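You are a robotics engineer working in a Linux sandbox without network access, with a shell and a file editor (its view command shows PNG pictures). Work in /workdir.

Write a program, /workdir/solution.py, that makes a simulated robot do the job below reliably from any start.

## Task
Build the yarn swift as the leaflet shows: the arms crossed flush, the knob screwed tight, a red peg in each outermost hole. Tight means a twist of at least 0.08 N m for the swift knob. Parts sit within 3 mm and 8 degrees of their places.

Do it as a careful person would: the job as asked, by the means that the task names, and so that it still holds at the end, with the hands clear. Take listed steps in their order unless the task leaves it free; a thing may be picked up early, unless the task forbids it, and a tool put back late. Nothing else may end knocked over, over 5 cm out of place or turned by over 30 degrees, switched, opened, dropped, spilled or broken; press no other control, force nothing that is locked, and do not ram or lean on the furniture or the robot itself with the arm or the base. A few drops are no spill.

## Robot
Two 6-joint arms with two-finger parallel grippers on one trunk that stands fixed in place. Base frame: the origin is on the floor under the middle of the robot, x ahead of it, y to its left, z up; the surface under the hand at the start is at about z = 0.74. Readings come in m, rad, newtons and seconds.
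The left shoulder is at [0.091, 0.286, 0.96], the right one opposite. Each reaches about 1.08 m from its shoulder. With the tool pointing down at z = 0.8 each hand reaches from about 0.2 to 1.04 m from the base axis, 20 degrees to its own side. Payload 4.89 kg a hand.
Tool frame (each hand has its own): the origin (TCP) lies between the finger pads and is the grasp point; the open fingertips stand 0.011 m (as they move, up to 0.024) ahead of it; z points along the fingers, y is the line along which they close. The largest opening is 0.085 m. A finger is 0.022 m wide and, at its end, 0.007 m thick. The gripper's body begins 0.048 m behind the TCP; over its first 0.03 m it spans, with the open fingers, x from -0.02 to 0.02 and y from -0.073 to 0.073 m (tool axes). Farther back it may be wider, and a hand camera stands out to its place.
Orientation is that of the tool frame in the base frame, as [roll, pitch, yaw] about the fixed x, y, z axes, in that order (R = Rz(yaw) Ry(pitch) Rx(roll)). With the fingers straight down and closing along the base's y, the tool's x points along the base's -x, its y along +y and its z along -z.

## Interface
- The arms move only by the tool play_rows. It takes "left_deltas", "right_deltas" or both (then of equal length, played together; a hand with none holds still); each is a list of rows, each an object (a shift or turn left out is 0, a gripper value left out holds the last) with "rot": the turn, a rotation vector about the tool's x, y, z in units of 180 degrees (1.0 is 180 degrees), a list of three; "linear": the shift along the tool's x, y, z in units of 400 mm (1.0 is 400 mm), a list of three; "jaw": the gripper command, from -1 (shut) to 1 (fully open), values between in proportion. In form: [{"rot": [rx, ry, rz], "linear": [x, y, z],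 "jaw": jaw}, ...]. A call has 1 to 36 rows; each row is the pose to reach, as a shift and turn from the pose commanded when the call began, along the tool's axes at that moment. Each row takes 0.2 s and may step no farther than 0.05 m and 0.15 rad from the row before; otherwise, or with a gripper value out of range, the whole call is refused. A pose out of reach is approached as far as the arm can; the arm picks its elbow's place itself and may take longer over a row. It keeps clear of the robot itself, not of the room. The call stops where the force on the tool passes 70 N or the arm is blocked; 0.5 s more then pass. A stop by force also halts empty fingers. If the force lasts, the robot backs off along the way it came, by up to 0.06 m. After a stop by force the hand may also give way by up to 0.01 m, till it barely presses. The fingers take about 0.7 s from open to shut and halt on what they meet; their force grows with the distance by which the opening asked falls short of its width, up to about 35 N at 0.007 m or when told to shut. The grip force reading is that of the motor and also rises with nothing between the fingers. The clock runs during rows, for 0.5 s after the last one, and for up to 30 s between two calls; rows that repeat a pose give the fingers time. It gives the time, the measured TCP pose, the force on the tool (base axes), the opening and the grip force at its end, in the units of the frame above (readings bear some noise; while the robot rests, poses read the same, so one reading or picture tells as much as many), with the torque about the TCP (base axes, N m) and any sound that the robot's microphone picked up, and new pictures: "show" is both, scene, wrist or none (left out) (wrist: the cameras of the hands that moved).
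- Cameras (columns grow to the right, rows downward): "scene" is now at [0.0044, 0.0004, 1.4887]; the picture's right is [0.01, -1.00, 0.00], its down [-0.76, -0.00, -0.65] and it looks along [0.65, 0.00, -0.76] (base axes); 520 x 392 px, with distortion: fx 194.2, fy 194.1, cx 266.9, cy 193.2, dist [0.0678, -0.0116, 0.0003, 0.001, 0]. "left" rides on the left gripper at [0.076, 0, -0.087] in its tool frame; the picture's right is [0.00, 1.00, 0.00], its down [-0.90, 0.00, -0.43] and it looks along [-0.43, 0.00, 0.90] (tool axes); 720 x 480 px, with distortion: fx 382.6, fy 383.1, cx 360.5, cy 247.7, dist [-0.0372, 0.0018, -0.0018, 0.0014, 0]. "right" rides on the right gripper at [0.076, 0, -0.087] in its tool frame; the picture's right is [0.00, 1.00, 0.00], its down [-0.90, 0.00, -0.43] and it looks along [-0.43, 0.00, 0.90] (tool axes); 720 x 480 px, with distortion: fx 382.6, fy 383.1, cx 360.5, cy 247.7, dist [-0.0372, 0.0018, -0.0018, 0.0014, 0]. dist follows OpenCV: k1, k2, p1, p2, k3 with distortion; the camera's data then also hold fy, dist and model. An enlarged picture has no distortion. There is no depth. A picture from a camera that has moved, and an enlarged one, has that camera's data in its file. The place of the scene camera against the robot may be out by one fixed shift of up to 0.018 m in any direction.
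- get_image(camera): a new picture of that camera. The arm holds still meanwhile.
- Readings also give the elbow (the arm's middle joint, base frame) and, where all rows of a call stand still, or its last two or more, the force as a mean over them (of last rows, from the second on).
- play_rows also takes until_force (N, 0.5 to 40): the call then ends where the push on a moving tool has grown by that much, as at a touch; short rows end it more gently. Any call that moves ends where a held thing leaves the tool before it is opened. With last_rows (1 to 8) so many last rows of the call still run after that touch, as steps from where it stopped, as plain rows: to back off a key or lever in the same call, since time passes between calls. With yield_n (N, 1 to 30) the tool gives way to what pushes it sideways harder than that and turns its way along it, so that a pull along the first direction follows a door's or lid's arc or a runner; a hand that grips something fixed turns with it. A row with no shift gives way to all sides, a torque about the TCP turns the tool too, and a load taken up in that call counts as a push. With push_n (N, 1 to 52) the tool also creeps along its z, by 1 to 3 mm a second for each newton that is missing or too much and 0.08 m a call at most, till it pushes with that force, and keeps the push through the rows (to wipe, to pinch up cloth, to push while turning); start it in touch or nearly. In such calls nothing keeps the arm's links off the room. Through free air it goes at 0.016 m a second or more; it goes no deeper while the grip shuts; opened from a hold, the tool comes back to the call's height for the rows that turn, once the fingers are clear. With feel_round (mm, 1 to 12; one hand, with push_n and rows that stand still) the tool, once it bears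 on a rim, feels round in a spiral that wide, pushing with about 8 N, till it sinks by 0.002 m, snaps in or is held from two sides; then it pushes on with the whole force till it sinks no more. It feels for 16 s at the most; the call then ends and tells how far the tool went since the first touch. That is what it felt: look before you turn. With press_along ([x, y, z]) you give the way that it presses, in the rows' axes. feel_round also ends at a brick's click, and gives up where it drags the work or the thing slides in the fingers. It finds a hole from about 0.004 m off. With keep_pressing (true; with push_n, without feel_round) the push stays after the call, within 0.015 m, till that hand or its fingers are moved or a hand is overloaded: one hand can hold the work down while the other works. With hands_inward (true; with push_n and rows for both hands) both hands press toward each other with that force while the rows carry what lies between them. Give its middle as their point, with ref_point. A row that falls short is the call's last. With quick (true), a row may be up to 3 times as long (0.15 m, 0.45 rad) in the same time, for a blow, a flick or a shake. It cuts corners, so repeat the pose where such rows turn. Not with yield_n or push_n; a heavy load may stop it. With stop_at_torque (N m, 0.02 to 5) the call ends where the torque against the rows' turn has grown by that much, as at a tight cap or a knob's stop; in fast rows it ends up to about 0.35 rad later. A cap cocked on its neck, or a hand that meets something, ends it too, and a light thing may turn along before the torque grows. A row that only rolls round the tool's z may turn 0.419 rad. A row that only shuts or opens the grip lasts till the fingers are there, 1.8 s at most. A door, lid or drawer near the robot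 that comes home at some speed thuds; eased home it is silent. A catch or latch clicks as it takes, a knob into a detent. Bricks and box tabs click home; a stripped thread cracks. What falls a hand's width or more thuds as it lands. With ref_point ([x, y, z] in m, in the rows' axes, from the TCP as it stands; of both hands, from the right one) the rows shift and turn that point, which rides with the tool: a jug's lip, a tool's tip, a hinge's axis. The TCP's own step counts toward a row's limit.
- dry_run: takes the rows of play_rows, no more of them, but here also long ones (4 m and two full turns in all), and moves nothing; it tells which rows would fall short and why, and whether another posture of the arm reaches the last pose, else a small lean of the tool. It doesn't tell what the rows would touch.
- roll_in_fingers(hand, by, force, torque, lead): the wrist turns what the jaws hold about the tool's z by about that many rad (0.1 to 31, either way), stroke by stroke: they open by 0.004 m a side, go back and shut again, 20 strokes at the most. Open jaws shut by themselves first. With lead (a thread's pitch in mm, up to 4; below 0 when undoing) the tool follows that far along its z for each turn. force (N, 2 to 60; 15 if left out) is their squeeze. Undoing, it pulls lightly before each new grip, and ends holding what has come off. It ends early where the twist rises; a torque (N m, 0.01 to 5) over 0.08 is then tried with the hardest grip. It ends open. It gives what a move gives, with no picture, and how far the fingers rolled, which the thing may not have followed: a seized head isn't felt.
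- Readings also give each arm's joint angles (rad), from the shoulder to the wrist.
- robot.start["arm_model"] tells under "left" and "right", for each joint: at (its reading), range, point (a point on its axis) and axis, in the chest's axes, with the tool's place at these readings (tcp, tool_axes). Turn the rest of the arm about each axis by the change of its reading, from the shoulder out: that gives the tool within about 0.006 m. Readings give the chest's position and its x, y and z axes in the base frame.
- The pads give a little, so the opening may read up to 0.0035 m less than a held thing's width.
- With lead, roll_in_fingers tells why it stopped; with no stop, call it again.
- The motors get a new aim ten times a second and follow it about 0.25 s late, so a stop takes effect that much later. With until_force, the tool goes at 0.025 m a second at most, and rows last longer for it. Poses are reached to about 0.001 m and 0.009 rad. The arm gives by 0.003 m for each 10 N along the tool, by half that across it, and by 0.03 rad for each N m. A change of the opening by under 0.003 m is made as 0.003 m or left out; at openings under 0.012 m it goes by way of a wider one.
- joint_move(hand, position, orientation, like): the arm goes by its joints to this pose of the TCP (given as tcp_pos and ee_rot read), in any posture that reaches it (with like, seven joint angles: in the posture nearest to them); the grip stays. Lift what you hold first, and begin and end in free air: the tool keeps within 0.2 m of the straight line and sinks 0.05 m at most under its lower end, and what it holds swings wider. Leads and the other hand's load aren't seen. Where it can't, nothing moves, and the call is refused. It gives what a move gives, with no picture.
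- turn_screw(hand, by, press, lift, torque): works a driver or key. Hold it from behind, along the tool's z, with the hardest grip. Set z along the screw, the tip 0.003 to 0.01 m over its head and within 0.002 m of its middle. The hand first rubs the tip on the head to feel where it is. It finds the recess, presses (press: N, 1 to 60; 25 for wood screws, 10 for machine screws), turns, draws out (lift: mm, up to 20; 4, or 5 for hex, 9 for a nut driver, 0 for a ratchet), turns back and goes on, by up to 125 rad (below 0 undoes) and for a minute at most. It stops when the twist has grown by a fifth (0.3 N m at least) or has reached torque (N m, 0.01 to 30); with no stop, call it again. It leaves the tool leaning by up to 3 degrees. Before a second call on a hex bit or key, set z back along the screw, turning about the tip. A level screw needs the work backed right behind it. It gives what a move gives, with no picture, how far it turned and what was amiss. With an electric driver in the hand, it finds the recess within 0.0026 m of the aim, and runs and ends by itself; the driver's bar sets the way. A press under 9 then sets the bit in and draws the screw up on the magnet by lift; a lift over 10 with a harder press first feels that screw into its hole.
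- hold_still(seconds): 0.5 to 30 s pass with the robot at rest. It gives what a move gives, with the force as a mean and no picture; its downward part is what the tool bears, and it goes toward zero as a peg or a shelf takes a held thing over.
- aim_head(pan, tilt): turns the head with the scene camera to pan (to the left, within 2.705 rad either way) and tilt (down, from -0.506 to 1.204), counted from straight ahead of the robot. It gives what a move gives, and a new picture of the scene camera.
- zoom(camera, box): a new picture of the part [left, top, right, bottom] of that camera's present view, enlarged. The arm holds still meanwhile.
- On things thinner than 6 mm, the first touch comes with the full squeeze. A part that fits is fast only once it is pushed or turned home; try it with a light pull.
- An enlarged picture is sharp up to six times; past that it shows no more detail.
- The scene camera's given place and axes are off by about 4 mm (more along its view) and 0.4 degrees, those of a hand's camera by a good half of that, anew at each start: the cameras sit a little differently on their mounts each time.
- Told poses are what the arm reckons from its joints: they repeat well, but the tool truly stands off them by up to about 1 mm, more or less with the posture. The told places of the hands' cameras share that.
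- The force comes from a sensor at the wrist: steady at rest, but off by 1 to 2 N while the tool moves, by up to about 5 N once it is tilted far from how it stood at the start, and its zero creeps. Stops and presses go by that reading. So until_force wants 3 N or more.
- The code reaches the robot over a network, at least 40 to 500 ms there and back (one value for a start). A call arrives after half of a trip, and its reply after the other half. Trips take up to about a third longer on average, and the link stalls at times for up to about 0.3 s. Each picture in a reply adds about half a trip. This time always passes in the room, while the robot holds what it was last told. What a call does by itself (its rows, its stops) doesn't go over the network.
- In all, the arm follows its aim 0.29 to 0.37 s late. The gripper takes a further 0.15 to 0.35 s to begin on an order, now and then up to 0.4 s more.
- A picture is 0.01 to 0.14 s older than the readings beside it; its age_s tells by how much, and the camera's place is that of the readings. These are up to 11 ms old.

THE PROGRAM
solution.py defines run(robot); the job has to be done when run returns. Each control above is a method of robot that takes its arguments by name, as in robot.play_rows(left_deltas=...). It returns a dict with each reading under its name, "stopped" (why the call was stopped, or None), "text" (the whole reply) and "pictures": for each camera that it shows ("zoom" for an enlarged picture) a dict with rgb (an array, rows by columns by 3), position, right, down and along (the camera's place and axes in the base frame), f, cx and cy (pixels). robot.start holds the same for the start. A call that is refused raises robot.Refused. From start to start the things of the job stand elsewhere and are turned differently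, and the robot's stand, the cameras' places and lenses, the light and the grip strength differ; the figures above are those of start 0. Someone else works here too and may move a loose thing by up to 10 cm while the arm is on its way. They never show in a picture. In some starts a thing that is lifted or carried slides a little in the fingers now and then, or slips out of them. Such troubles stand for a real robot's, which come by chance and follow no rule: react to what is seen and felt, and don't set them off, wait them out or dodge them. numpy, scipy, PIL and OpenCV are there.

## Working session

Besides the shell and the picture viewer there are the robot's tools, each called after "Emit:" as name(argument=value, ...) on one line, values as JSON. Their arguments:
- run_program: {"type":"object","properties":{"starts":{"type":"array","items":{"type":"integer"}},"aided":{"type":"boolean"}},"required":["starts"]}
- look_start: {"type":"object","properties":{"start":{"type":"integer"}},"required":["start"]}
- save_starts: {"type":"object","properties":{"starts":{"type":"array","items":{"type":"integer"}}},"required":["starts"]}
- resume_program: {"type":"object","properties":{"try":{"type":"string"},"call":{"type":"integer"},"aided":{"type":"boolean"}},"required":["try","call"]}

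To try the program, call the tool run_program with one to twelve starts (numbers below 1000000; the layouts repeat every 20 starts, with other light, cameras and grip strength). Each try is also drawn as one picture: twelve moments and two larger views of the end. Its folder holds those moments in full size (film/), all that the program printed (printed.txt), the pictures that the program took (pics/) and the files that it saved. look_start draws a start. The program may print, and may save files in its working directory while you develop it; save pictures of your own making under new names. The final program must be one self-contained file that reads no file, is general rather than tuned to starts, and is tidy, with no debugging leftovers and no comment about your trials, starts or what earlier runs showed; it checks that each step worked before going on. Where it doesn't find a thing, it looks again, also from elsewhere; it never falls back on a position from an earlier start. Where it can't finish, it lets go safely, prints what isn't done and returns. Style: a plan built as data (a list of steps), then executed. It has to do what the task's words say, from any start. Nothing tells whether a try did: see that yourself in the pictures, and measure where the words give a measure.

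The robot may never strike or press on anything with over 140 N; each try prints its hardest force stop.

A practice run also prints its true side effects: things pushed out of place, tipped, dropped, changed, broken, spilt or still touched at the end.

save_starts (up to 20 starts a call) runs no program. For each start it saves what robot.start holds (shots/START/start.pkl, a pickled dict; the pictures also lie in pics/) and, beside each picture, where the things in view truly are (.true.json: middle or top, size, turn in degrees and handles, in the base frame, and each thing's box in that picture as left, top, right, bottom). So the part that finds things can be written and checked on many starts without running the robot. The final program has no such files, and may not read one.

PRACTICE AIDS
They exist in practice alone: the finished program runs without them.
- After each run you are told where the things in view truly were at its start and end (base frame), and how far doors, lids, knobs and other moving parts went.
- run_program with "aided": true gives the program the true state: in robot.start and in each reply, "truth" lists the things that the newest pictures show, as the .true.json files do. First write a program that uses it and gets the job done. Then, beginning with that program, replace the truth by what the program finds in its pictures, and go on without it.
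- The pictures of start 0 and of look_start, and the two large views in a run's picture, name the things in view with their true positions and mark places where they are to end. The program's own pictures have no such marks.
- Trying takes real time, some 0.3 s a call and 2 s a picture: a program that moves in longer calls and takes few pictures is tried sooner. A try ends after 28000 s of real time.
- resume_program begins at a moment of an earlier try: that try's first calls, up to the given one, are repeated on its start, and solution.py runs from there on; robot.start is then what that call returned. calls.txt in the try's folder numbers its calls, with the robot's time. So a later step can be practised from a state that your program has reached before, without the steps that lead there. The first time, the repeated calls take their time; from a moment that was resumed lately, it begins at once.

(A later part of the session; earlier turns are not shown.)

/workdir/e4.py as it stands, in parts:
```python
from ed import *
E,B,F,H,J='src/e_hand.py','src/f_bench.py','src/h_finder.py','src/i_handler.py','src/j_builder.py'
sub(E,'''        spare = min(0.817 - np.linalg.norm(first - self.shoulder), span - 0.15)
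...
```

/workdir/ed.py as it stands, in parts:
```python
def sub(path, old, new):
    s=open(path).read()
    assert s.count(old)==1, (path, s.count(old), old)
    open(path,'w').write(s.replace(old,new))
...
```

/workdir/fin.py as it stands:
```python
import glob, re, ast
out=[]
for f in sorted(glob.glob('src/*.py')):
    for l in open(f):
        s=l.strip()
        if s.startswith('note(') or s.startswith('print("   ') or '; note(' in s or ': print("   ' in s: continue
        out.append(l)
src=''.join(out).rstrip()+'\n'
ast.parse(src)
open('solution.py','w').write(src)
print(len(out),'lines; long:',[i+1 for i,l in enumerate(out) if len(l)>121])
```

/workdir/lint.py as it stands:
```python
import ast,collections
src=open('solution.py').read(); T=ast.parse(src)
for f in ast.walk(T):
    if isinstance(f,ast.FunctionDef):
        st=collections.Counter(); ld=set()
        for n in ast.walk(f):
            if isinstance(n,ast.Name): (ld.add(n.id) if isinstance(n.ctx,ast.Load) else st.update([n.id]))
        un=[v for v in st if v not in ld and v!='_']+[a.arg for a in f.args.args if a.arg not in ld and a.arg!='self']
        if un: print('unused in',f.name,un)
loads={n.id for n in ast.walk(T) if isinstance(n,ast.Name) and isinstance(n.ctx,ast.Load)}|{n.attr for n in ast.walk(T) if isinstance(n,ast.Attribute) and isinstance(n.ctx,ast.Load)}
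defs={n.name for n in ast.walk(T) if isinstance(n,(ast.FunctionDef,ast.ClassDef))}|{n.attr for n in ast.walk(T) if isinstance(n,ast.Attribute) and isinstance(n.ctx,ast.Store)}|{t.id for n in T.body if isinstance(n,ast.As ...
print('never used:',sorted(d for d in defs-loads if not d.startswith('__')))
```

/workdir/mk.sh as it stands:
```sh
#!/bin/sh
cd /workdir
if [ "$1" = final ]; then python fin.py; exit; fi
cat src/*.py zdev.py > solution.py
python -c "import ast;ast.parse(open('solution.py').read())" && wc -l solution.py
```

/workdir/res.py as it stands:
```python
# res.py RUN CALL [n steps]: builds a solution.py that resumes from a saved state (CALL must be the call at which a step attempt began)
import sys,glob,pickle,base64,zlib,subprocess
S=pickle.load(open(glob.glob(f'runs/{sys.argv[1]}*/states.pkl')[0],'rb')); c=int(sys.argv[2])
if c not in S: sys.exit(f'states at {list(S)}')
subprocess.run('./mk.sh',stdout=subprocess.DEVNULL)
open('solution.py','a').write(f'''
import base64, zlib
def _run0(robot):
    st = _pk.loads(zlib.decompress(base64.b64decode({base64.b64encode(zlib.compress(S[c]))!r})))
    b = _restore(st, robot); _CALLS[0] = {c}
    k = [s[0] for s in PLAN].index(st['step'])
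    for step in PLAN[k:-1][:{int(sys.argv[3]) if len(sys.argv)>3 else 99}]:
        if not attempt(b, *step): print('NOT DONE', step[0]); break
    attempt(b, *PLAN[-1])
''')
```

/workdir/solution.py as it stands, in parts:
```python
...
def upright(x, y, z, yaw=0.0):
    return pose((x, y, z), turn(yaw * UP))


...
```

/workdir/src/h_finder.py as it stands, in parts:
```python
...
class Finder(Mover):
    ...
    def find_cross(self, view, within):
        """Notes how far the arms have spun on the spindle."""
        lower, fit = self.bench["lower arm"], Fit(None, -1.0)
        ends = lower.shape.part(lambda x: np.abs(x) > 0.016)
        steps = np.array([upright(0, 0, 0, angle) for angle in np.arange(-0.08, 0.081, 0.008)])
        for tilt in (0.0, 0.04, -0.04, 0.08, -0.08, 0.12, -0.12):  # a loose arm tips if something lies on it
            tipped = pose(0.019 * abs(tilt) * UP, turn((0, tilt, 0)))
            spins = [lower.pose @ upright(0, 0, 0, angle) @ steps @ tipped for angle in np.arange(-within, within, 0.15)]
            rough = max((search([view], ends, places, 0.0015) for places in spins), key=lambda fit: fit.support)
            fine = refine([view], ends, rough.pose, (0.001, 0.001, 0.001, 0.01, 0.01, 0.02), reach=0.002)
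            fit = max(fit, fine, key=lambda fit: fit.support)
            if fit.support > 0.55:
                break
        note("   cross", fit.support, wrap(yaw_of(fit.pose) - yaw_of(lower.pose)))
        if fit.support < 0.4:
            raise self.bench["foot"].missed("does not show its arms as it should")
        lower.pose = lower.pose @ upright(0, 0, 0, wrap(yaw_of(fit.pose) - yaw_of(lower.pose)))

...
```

```bash
cd /workdir; cat src/j_builder.py
```

```text
# ---------------------------------------------------------------- building the swift

class Builder(Handler):
    """The steps of the job."""

    def __init__(self, robot):
        super().__init__(robot)
        self.cross_yaw = 0.0

    def make_room(self):
        """Chooses how the arms are to cross, and moves the foot if they have too little room."""
        bench, foot = self.bench, self.bench["foot"]
        if foot.lost:
            self.find_swift(self.hand_for(foot.pose))
        here = foot.pose[:2, 3]
        sites = np.vstack([here, list(product(np.arange(0.4, 0.8, 0.015), np.arange(-0.2, 0.35, 0.015)))])
        yaws = np.radians(np.arange(0, 180, 7.5))
        costs, crowding = bench.site_costs(sites, yaws, self.hand_for(bench["block"].pose))
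        reach = np.max([np.linalg.norm(sites - hand.shoulder[:2], axis=1) for hand in self.hands.values()], axis=0)
        effort = 0.4 + crowding + 2 * np.linalg.norm(sites - here, axis=1) + shortfall(-reach, -0.68, -0.9)
        effort[0] = FORBIDDEN * isinstance(foot.carrier, Hand)
        site, yaw = np.unravel_index(np.argmin(costs + effort[:, None]), costs.shape)
        self.cross_yaw = yaws[yaw]
        note("   site", here, sites[site], np.degrees(yaws[yaw]), costs[site, yaw], costs[0].min())
        if site:
            goal = upright(*sites[site], TABLE, yaw_of(foot.pose))
            hand = self.fetch(foot, goal)
            tool = goal @ inverse(foot.local)
            self.travel(hand, shifted(tool, 0.015 * UP), floor=TABLE + 0.015)
            hand.feel_down(tool[2, 3] - 0.008, 3.0, 0.002)
            self.let_go(hand, 0.08)
            self.find_swift(hand)
            if apart(foot.pose, goal) > 0.015:
                raise Trouble("the foot is not where it was put")

    def found_at(self, thing, seat, within=0.003, tilt=0.1):
        """Looks for the thing if it is lost, and tells whether it has come to rest in its seat."""
        if self.bench["foot"].lost or thing.lost:
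            self.find_swift(thing.carrier if isinstance(thing.carrier, Hand) else self.hand_for(seat()))
        if not thing.lost:
            return False
        self.locate(thing)
        off = np.linalg.norm(thing.middle - apply(seat(), thing.shape.height / 2 * UP))
        return off < within and thing.pose[2, 2] > np.cos(tilt)

    def carry(self, hand, seats, aside, above, crosswise=np.zeros(3)):
        """Takes the load to a place aside (tool's x, y) and above the best of the seats, and tells which that is.

        The camera measures best across its view, so it is to look at right angles to crosswise if it can.
        """
        thing, bench = hand.load, self.bench
        tools = [seat @ inverse(thing.local) for seat in seats]
        hovers = [at_height(shifted(tool, tool[:3, :2] @ aside), tool[2, 3] + above) for tool in tools]
        cloud, load = bench.cloud([thing]), load_of(hand)
        biases = [0.03 * abs(wrap(yaw_of(hover) - yaw_of(hand.pose))) + (hover[:3, 0] @ crosswise) ** 2
                  + bench.strain(hand, hover, hand.width, cloud, load, wanted=0.01) for hover in hovers]
        flat = [t for t in bench.assembly() if t.name != "knob" and t.shape is not PEG]
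        cost, index = bench.best(hand, tools, biases, thing.grip.width + 0.014, flat + [thing], load, 0.05)
        thing.usable = False  # if this grip does not get it there, it is put down and gripped anew
        if cost > FORBIDDEN:
            raise Trouble(f"the {hand.side} hand has no room to put the {thing.name} on")
        self.travel(hand, hovers[index])
        thing.usable = True
        return seats[index]

    @staticmethod
    def confirm(hand, thing, seat, within=0.003):
        """Checks in a close picture that a part which was let go sits in its seat."""
        shape = thing.shape
        view = hand.look(apply(seat, shape.height / 2 * UP), thing.close_up)
        place = search([view], shape, nearby(seat, np.eye(3), (0.002, 0.002, 0.008), 0.001), 0.001).pose
        fit = refine([view], shape, place, (0.0007, 0.0007, 0.005, 0.01, 0.01, 0.03 * isinstance(shape, Slat)), seat)
        note("   confirm", thing.name, fit.support, (fit.pose - seat)[:3, 3] * 1000)
        thing.pose = seat
        if fit.support < 0.5 or abs(fit.pose[2, 3] - seat[2, 3]) > within:
            raise thing.missed("does not sit in its place")

    @staticmethod
    def aim(hand, tool):
        """Brings the load exactly over its place; after two misses there, a little to one side or another."""
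        thing = hand.load
        aside = 0.001 * (thing.misses > 1) * heading(2.1 * thing.misses)
        hand.settle(shifted(tool, aside), thing.local[:3, 3])

    def on_spindle(self, height, yaw=0.0):
        return upright(*self.bench["foot"].pose[:2, 3], TABLE + height, yaw)

    def lower_over_spindle(self, hand, height):
        """Lowers the load over the spindle until it rests at height over the table; gives its seat."""
        thing, foot, lower = hand.load, self.bench["foot"], self.bench["lower arm"]
        slat, entry = isinstance(thing.shape, Slat), FOOT.height - height
        if slat:
            yaws = (yaw_of(lower.pose) + np.pi / 2 if lower.built else self.cross_yaw) + np.array([0, np.pi])
        else:
            yaws = np.radians(np.arange(0, 360, 20))
        aside, above = ((0, 0.03), entry + 0.018) if slat else ((-0.014, 0), entry + 0.035)
        yaw = yaw_of(self.carry(hand, [self.on_spindle(height, yaw) for yaw in yaws], aside, above))
        view = hand.look((thing.pose[:3, 3] + self.on_spindle(FOOT.height)[:3, 3]) / 2, thing.close_up)
        self.check_grip(hand, [hand.look(), view])
        if thing.name == "knob" and (abs(thing.local[0, 3]) > 0.002 or abs(thing.local[0, 2]) > 0.06):
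            raise thing.askew("has slid off the wrist's axis")
        close = hand.look(apply(foot.pose, 0.107 * UP), 0.025, thing.screens(0.001 if slat else -0.001))
        if not close.shows(apply(foot.pose, [0.105 * UP])).all():
            raise thing.askew("hides the spindle")
        fit = measure(close, THREAD, foot.pose, (0.003, 0.003, 0, 0, 0, 0), 0.006)
        note("   thread", fit.support, (fit.pose - foot.pose)[:3, 3] * 1000)
        if fit.support < 0.5:
            raise foot.missed("is not where it was")
        foot.follow(fit.pose)
        if slat and lower.built:
            view.screens += thing.screens()
            self.find_cross(view, 0.3)
            yaw += wrap(yaw_of(lower.pose) + np.pi / 2 - yaw, np.pi)
        seat = self.on_spindle(height, yaw)
        tool = seat @ inverse(thing.local)
        self.aim(hand, shifted(tool, (entry + 0.004) * UP))
        z = tool[2, 3]
        tips = min(box.at(tool).points()[:, 2].min() for box in fingers(hand.width))
        home = z + 0.0025 + max(seat[2, 3] - tips, 0.0)
        stages = [(entry - 0.014, 0.001), (0.004, 0.002)] if entry > 0.02 else []
        firmly = 4.0 if slat else 8.0
        for level, step in stages + [(-0.004, 0.001)]:
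            if hand.feel_down(z + level, 4.0, step):
                if abs(hand.width - thing.grip.width) > 0.004:
                    self.let_go(hand)
                    raise thing.missed("tipped in the fingers")
                if hand.pose[2, 3] < home or hand.feel_down(z + level, firmly, step):
                    break
        note("   down", (hand.pose[:3, 3] - tool[:3, 3]) * 1000, (home - z) * 1000, hand.reads("force"))
        if hand.pose[2, 3] > home:
            hand.move(shifted(tool, (entry + 0.02) * UP), pace=0.01)
            raise thing.jammed("did not slide home")
        return seat

    def thread_on(self, name, height):
        """Puts a part on the spindle, with its underside at height over the table."""
        bench = self.bench
        thing = bench[name]
        if not self.found_at(thing, lambda: self.on_spindle(height)):
            hand = self.fetch(thing, bench["foot"].pose)
            seat = self.lower_over_spindle(hand, height)
            self.let_go(hand)
            self.confirm(hand, thing, seat)
        carrier = bench["lower arm" if name == "upper arm" else "foot"]
        thing.build_in(carrier, self.on_spindle(height, yaw_of(thing.pose)))

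    def screw_on(self, start, end):
        """Sets the knob on the thread at the height start, runs it down to end and twists it tight."""
        knob, foot = self.bench["knob"], self.bench["foot"]
        if self.found_at(knob, lambda: self.on_spindle((start + end) / 2), 0.012, tilt=1.2):
            knob.pose = self.on_spindle(knob.middle[2] - KNOB.height / 2 - TABLE)
            hand = self.grip_knob(unscrew=knob.pose[2, 3] > TABLE + end + 0.002)
        else:
            hand = self.fetch(knob, foot.pose)
        if knob.usable:
            self.lower_over_spindle(hand, start)
        hand.release()
        self.roll_knob(hand, 12, lead=1.25, torque=0.05)
        seat = self.on_spindle(end)
        tool = downward(seat[:3, 3] + 0.038 * UP, hand.posture(hand.pose).bearing + 0.6)
        hand.move(backed(tool, 0.05), knob.grip.width + 0.014, pace=0.015)
        self.confirm(hand, knob, seat)
        hand.feel_down(tool[2, 3], 5.0, 0.004)
        hand.set_jaws(0.0)
        twist = self.tighten(hand)
        hand.set_jaws(knob.grip.width + 0.016)
        hand.draw_back(0.07)
        foot.lost = True  # the arms may have spun
        if twist < 0.12:
            raise knob.missed("did not get tight")
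        knob.build_in(foot, seat)

    @staticmethod
    def tighten(hand):
        """Turns the hand step by step, pressing the foot onto the table, and tells the twist (N m) reached."""
        at_rest, twists = hand.reads("wrist_torque")[2], [0.0]
        while len(twists) < 30 and np.mean(twists[-3:]) < 0.18:
            hand.play([hand.pose @ upright(0, 0, 0, 0.03)] * 4, push_n=8, keep_pressing=True)
            twists.append(hand.reads("wrist_torque")[2] - at_rest)
            note("   twist", twists[-1], hand.pose[2, 3], hand.reads("force")[2])
        return np.mean(twists[-3:])

    def roll_knob(self, hand, by, **options):
        """Rolls the knob in the fingers until that stops of itself; the hand keeps over the spindle."""
        for _ in range(6):
            reply = self.link.call("roll_in_fingers", hand=hand.side, by=by, force=20, **options)
            note("   roll", reply["stopped"], reply.get("fingers rolled"), (hand.pose[:3, 3] - self.on_spindle(0)[:3, 3]) * 1000, hand.width)
            hand.move(at_height(downward(self.on_spindle(0)[:3, 3], yaw_of(hand.pose)), hand.pose[2, 3]))
            if reply["stopped"]:
                break

    def grip_knob(self, unscrew):
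        """Grips the knob on the spindle and tells with which hand; one that sits too high is taken off."""
        knob = self.bench["knob"]
        hand = self.hand_for(knob.pose)
        cost, grasp = self.pick(hand, knob, [grasp for grasp in knob.grasps() if grasp.usable])
        if cost > FORBIDDEN:
            raise knob.missed("cannot be gripped on the spindle")
        self.take(hand, knob, grasp)
        if unscrew:
            hand.release()
            self.roll_knob(hand, -12, lead=-1.25)
            if abs(hand.width - grasp.width) > 0.003 or hand.feel(0.03 * UP, 3.0, 0.002):
                hand.set_jaws(grasp.width + 0.014)
                hand.draw_back(0.07)
                raise knob.missed("does not come off")
            knob.pose = hand.pose @ inverse(grasp.tool) @ knob.pose
            self.hold(hand, knob)
        knob.usable = unscrew
        return hand

    def set_peg(self, name, side):
        """Puts a peg into the outermost hole at one end of an arm."""
        bench, arm = self.bench, self.bench[name]
        hole = pose((side * Slat.holes[-1], 0, Slat.height - TENON))
        peg = min((peg for peg in bench.pegs if not peg.built),
                  key=lambda peg: (peg.carrier is bench["block"] and not peg.lost, apart(peg.pose, bench["foot"].pose)))
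        if not self.found_at(peg, lambda: arm.pose @ hole):
            hand = self.fetch(peg, arm.pose @ hole)
            seat = self.lower_into_hole(hand, arm, hole)
            self.let_go(hand)
            self.confirm(hand, peg, seat, 0.006)
        peg.build_in(arm)

    def lower_into_hole(self, hand, arm, hole):
        """Lowers the peg that the hand holds into a hole of the arm; gives its seat."""
        peg, foot = hand.load, self.bench["foot"]
        spins = [upright(0, 0, 0, yaw) for yaw in np.radians(np.arange(0, 360, 20))]
        seat = self.carry(hand, [arm.pose @ hole @ spin for spin in spins], (0, 0), TENON + 0.025, arm.pose[:3, 0])
        whole, view = hand.look(), hand.look(apply(seat, 0.028 * UP), 0.05)
        self.check_grip(hand, [whole, view])
        view.screens += peg.screens()
        end = arm.shape.part(lambda x: x * np.sign(hole[0, 3]) > 0.07)
        fit = measure(view, end, arm.pose, (0.003, 0.003, 0.002, 0.005, 0.005, 0.01), 0.012)
        note("   hole", fit.support, ((fit.pose - arm.pose) @ hole)[:3, 3] * 1000)
        if fit.support < 0.6:
            raise foot.missed("is not where it was")
        seat = upright(*(fit.pose @ hole)[:3, 3], yaw_of(seat))
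        tool = seat @ inverse(peg.local)
        # Pressed at an arm's end, the swift tips that way, which carries the hole outward.
        outward = 0.0003 * np.sign(hole[0, 3]) * fit.pose[:3, 0]
        self.aim(hand, shifted(tool, (TENON + 0.004) * UP + outward))
        hand.feel_down(tool[2, 3] + TENON - 0.006, 3.0, 0.001)
        view = hand.look(apply(seat, TENON * UP), 0.05, peg.screens())
        pressed = search([view], end, nearby(fit.pose, np.eye(3), (0.002, 0.002, 0.007), 0.001), 0.001).pose
        pressed = refine([view], end, pressed, (0.001, 0.001, 0.004, 0.01, 0.01, 0.01), fit.pose).pose
        note("   entry", ((pressed - fit.pose) @ hole)[:3, 3] * 1000, hand.reads("force"))
        if ((fit.pose - pressed) @ hole)[2, 3] > 0.003:
            hand.rise(0.03)
            raise peg.jammed("missed its hole")
        hand.feel_down(tool[2, 3] - 0.0015, 3.0, 0.001)
        note("   home", (hand.pose[2, 3] - tool[2, 3]) * 1000, hand.reads("force"))
        return seat

    def withdraw(self):
        """Puts down whatever is still held, at the worst right where it is, and takes the hands clear."""
        for hand in self.hands.values():
            if hand.load:
                with suppress(Trouble):
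                    self.put_down(hand)
            if hand.load:
                hand.feel_down(TABLE, 3.0, 0.004)
                self.let_go(hand)
        for hand in self.hands.values():
            self.park(hand)
```

```bash
cd /workdir; python - <<'E'
from ed import sub
sub('src/h_finder.py','''            spins = [lower.pose @ upright(0, 0, 0, angle) @ steps @ tipped for angle in np.arange(-within, within, 0.15)]
''','''            spins = [lower.pose @ upright(0, 0, 0, spin) @ steps @ tipped for spin in np.arange(-within, within, 0.15)]
''')
E
./mk.sh final; python lint.py; awk 'length>120' solution.py; cp solution.py final_046.py; ./mk.sh; cat ed.py
```

```text
2022 lines; long: []
never used: ['run']
2117 solution.py
def sub(path, old, new):
    s=open(path).read()
    assert s.count(old)==1, (path, s.count(old), old)
    open(path,'w').write(s.replace(old,new))
def between(path, a, b, new):
    s=open(path).read()
    i=s.index(a); j=s.index(b,i) if b else len(s)
    open(path,'w').write(s[:i]+new+s[j:])
```

Emit:
run_program(starts=[305,306,309,312,313,314,317,318], aided=true)

```text
start 305: the program ran to its end; ended at 735 s after 297 calls; force stops 0; side effects: none; picture: runs/047_start305/film.png
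truly, at the start (base frame, m): 
truly, at the end (base frame, m): swift foot middle [0.475, 0.023, 0.797], turned 7.0 degrees; white glide washer middle [0.475, 0.024, 0.812], turned -99.0 degrees; swift arm middle [0.476, 0.023, 0.822], turned -54.0 degrees; swift arm middle [0.476, 0.023, 0.822], turned -144.0 degrees; red swift peg middle [0.339, -0.077, 0.865], turned -85.0 degrees; red swift peg middle [0.613, 0.124, 0.865], turned -85.0 degrees; red swift peg middle [0.576, -0.114, 0.865], turned 5.0 degrees; red swift peg middle [0.375, 0.161, 0.865], turned 9.0 degrees; brass collar middle [0.475, 0.023, 0.836], turned 1.0 degrees; swift knob middle [0.475, 0.023, 0.86], turned -170.0 degrees
[297] t 734.7 cpu 34.113

start 306: the program ran to its end; ended at 712 s after 308 calls; force stops 0; side effects: none; picture: runs/047_start306/film.png
truly, at the start (base frame, m): 
truly, at the end (base frame, m): swift foot middle [0.565, 0.01, 0.797], turned 58.0 degrees; swift arm middle [0.565, 0.01, 0.822], turned 110.0 degrees; swift arm middle [0.565, 0.01, 0.822], turned 20.0 degrees; red swift peg middle [0.725, 0.068, 0.865], turned 140.0 degrees; red swift peg middle [0.405, -0.048, 0.865], turned 140.0 degrees; red swift peg middle [0.623, -0.15, 0.865], turned -131.0 degrees; red swift peg middle [0.508, 0.17, 0.865], turned -131.0 degrees; brass collar middle [0.565, 0.009, 0.836], turned 90.0 degrees; swift knob middle [0.565, 0.01, 0.86], turned -68.0 degrees
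[218] set the first peg: the first peg missed its hole
[308] t 712.4 cpu 35.551

start 309: the program ran to its end; ended at 769 s after 317 calls; force stops 0; side effects: none; picture: runs/047_start309/film.png
truly, at the start (base frame, m): 
truly, at the end (base frame, m): swift foot middle [0.511, 0.005, 0.797], turned -14.0 degrees; white glide washer middle [0.511, 0.006, 0.812], turned -75.0 degrees; swift arm middle [0.512, 0.005, 0.822], turned -175.0 degrees; swift arm middle [0.512, 0.005, 0.822], turned 95.0 degrees; red swift peg middle [0.498, 0.175, 0.865], turned -146.0 degrees; red swift peg middle [0.525, -0.164, 0.865], turned -146.0 degrees; red swift peg middle [0.681, 0.019, 0.865], turned -115.0 degrees; red swift peg middle [0.343, -0.01, 0.865], turned -116.0 degrees; brass collar middle [0.512, 0.006, 0.836], turned 40.0 degrees; swift knob middle [0.511, 0.005, 0.86], turned 61.0 degrees
[20] calibrate the left camera: the left camera's pictures of the foot disagree
[65] put the washer on the spindle: the washer tipped in the fingers
[73]    located washer 0.6 [0.51  0.005 0.81 ] [ 0. -0.  1.]
[123] cross it with the arm with its notch down: the upper arm did not slide home
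[128]    SLID upper arm 0.874 [-0.112 -0.272  3.396] [-0.001  0.042  0.001]
[135] cross it with the arm with its notch down: the upper arm did not slide home
[317] t 768.5 cpu 41.343

start 312: the program ran to its end; ended at 781 s after 288 calls; force stops 0; side effects: none; picture: runs/047_start312/film.png
truly, at the start (base frame, m): 
truly, at the end (base frame, m): swift foot middle [0.601, 0.004, 0.797], turned 85.0 degrees; swift arm middle [0.602, 0.004, 0.822], turned -129.0 degrees; swift arm middle [0.601, 0.004, 0.822], turned 141.0 degrees; red swift peg middle [0.469, 0.11, 0.866], turned 20.0 degrees; red swift peg middle [0.735, -0.102, 0.865], turned 36.0 degrees; red swift peg middle [0.709, 0.136, 0.865], turned -71.0 degrees; red swift peg middle [0.495, -0.128, 0.865], turned -51.0 degrees; brass collar middle [0.601, 0.004, 0.836], turned 17.0 degrees; swift knob middle [0.601, 0.004, 0.86], turned -21.0 degrees
[65]    STOP play_rows stopped in row 8 (left hand): the held thing left the tool; the commanded pose is now the measured one
[66] put on the arm with its notch up: the lower arm slipped out of the fingers
[75]    located lower arm 0.783 [0.543 0.341 0.74 ] [-0.  0.  1.]
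[136]    SLID collar 0.908 [ 0.19  -0.063  3.551] [ 0.001 -0.002 -0.   ]
[288] t 780.6 cpu 36.24

start 313: the program ran to its end; ended at 773 s after 316 calls; force stops 0; side effects: none; picture: runs/047_start313/film.png
truly, at the start (base frame, m): 
truly, at the end (base frame, m): swift foot middle [0.55, 0.115, 0.797], turned 32.0 degrees; white glide washer middle [0.55, 0.115, 0.812], turned -52.0 degrees; swift arm middle [0.551, 0.114, 0.822], turned 6.0 degrees; swift arm middle [0.551, 0.115, 0.822], turned 96.0 degrees; red swift peg middle [0.531, 0.283, 0.865], turned -143.0 degrees; red swift peg middle [0.57, -0.054, 0.865], turned -143.0 degrees; red swift peg middle [0.72, 0.133, 0.865], turned 127.0 degrees; red swift peg middle [0.382, 0.095, 0.865], turned 127.0 degrees; brass collar middle [0.551, 0.114, 0.836], turned 10.0 degrees; swift knob middle [0.55, 0.115, 0.86], turned -111.0 degrees
[268] set the third peg: the third peg missed its hole
[280] set the third peg: the third peg missed its hole
[316] t 773.2 cpu 34.084

start 314: the program ran to its end; ended at 820 s after 304 calls; force stops 0; side effects: none; picture: runs/047_start314/film.png
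truly, at the start (base frame, m): 
truly, at the end (base frame, m): swift foot middle [0.417, 0.115, 0.797], turned -88.0 degrees; swift arm middle [0.418, 0.115, 0.822], turned 0.0 degrees; swift arm middle [0.418, 0.115, 0.822], turned 90.0 degrees; red swift peg middle [0.418, 0.284, 0.865], turned -150.0 degrees; red swift peg middle [0.417, -0.056, 0.865], turned -150.0 degrees; red swift peg middle [0.248, 0.114, 0.865], turned 120.0 degrees; red swift peg middle [0.588, 0.115, 0.865], turned 120.0 degrees; brass collar middle [0.417, 0.114, 0.836], turned 3.0 degrees; swift knob middle [0.417, 0.115, 0.86], turned 0.0 degrees
[149] put on the collar: the collar did not slide home
[304] t 820.2 cpu 36.209

start 317: the program ran to its end; ended at 810 s after 309 calls; force stops 0; side effects: none; picture: runs/047_start317/film.png
truly, at the start (base frame, m): 
truly, at the end (base frame, m): swift foot middle [0.64, 0.04, 0.797], turned 124.0 degrees; swift arm middle [0.64, 0.04, 0.822], turned 22.0 degrees; swift arm middle [0.64, 0.04, 0.822], turned -68.0 degrees; red swift peg middle [0.704, -0.117, 0.865], turned -6.0 degrees; red swift peg middle [0.576, 0.198, 0.865], turned -10.0 degrees; red swift peg middle [0.798, 0.104, 0.866], turned -100.0 degrees; red swift peg middle [0.483, -0.024, 0.865], turned -96.0 degrees; brass collar middle [0.641, 0.039, 0.836], turned 58.0 degrees; swift knob middle [0.64, 0.04, 0.86], turned -121.0 degrees
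[138]    STOP play_rows stopped in row 4 (right hand): the held thing left the tool; the commanded pose is now the measured one
[139] put on the collar: the collar slipped out of the fingers
[150]    located collar 0.639 [ 0.504 -0.127  0.74 ] [0. 0. 1.]
[309] t 809.6 cpu 37.786

start 318: the program ran to its end; ended at 706 s after 282 calls; force stops 0; side effects: none; picture: runs/047_start318/film.png
truly, at the start (base frame, m): 
truly, at the end (base frame, m): swift foot middle [0.594, 0.01, 0.797], turned -30.0 degrees; swift arm middle [0.595, 0.01, 0.822], turned 142.0 degrees; swift arm middle [0.594, 0.01, 0.822], turned 52.0 degrees; red swift peg middle [0.699, 0.143, 0.865], turned -67.0 degrees; red swift peg middle [0.489, -0.124, 0.865], turned -71.0 degrees; red swift peg middle [0.728, -0.096, 0.865], turned 23.0 degrees; red swift peg middle [0.461, 0.115, 0.866], turned 23.0 degrees; brass collar middle [0.594, 0.01, 0.836], turned 134.0 degrees; swift knob middle [0.594, 0.01, 0.86], turned -174.0 degrees
[282] t 705.5 cpu 32.733
```

```bash
cd /workdir; python res.py 045_start186 340 1
```

```text
(no output)
```

Emit:
resume_program(try="045_start186", call=340, aided=true)

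```text
start 186: the program ran to its end; ended at 1182 s after 63 calls; force stops 0; side effects: none; picture: runs/048_start186/film.png
truly, at the start (base frame, m): 
truly, at the end (base frame, m): swift foot middle [0.564, 0.025, 0.797], turned 57.0 degrees; white glide washer middle [0.565, 0.025, 0.812], turned -110.0 degrees; swift arm middle [0.565, 0.026, 0.822], turned 111.0 degrees; swift arm middle [0.565, 0.026, 0.822], turned 20.0 degrees; red swift peg middle [0.723, 0.375, 0.799], turned -118.0 degrees; red swift peg middle [0.7, 0.331, 0.799], turned -118.0 degrees; red swift peg middle [0.676, 0.287, 0.799], turned -118.0 degrees; red swift peg middle [0.505, 0.185, 0.864], turned 117.0 degrees; brass collar middle [0.565, 0.025, 0.836], turned 40.0 degrees; swift knob middle [0.564, 0.025, 0.86], turned 159.0 degrees
[350]    located first peg 0.716 [0.547 0.204 0.748] [-0.767  0.641 -0.016]
[376]    located first peg 0.733 [0.36  0.222 0.75 ] [ 0.009 -1.    -0.03 ]
[403] t 1182.0 cpu 15.681
```

```bash
cd /workdir; python res.py 045_start192 197 1
```

```text
(no output)
```

Emit:
resume_program(try="045_start192", call=197, aided=true)

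```text
start 192: the program ran to its end; ended at 589 s after 63 calls; force stops 0; side effects: none; picture: runs/049_start192/film.png
truly, at the start (base frame, m): 
truly, at the end (base frame, m): swift foot middle [0.602, 0.005, 0.797], turned 86.0 degrees; white glide washer middle [0.602, 0.004, 0.812], turned -120.0 degrees; swift arm middle [0.602, 0.005, 0.822], turned -127.0 degrees; swift arm middle [0.603, 0.005, 0.822], turned 143.0 degrees; red swift peg middle [0.789, 0.309, 0.799], turned -86.0 degrees; red swift peg middle [0.793, 0.259, 0.799], turned -86.0 degrees; red swift peg middle [0.797, 0.209, 0.799], turned -86.0 degrees; red swift peg middle [0.8, 0.159, 0.799], turned -86.0 degrees; brass collar middle [0.602, 0.004, 0.836], turned -156.0 degrees; swift knob middle [0.758, 0.031, 0.757], turned -39.0 degrees
[210]    located collar 0.721 [ 0.82  -0.069  0.753] [-0.727 -0.687  0.003]
[235]    located collar 0.926 [ 0.601 -0.225  0.74 ] [-0.  0.  1.]
[260] t 589.2 cpu 11.0
```

```bash
cd /workdir; ./mk.sh final; cmp solution.py final_046.py; grep -n "note(\|truth\|pickle\|open(" solution.py; grep -n "print(" solution.py
```

```text
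2022 lines; long: []
1313:    def take_note(self, chart, near, wanted=None):
1338:            offsets = self.take_note(chart, thing.pose, thing)
1451:                self.take_note(bench.chart([view], guess, [t for t in bench.assembly() if t.built]), guess)
2009:            print(f"{title}: {trouble}")
2011:            print("done:", title)
2021:            print("not done:", "; ".join(title for title, _, _ in PLAN[index:-1] or PLAN[-1:]))
```

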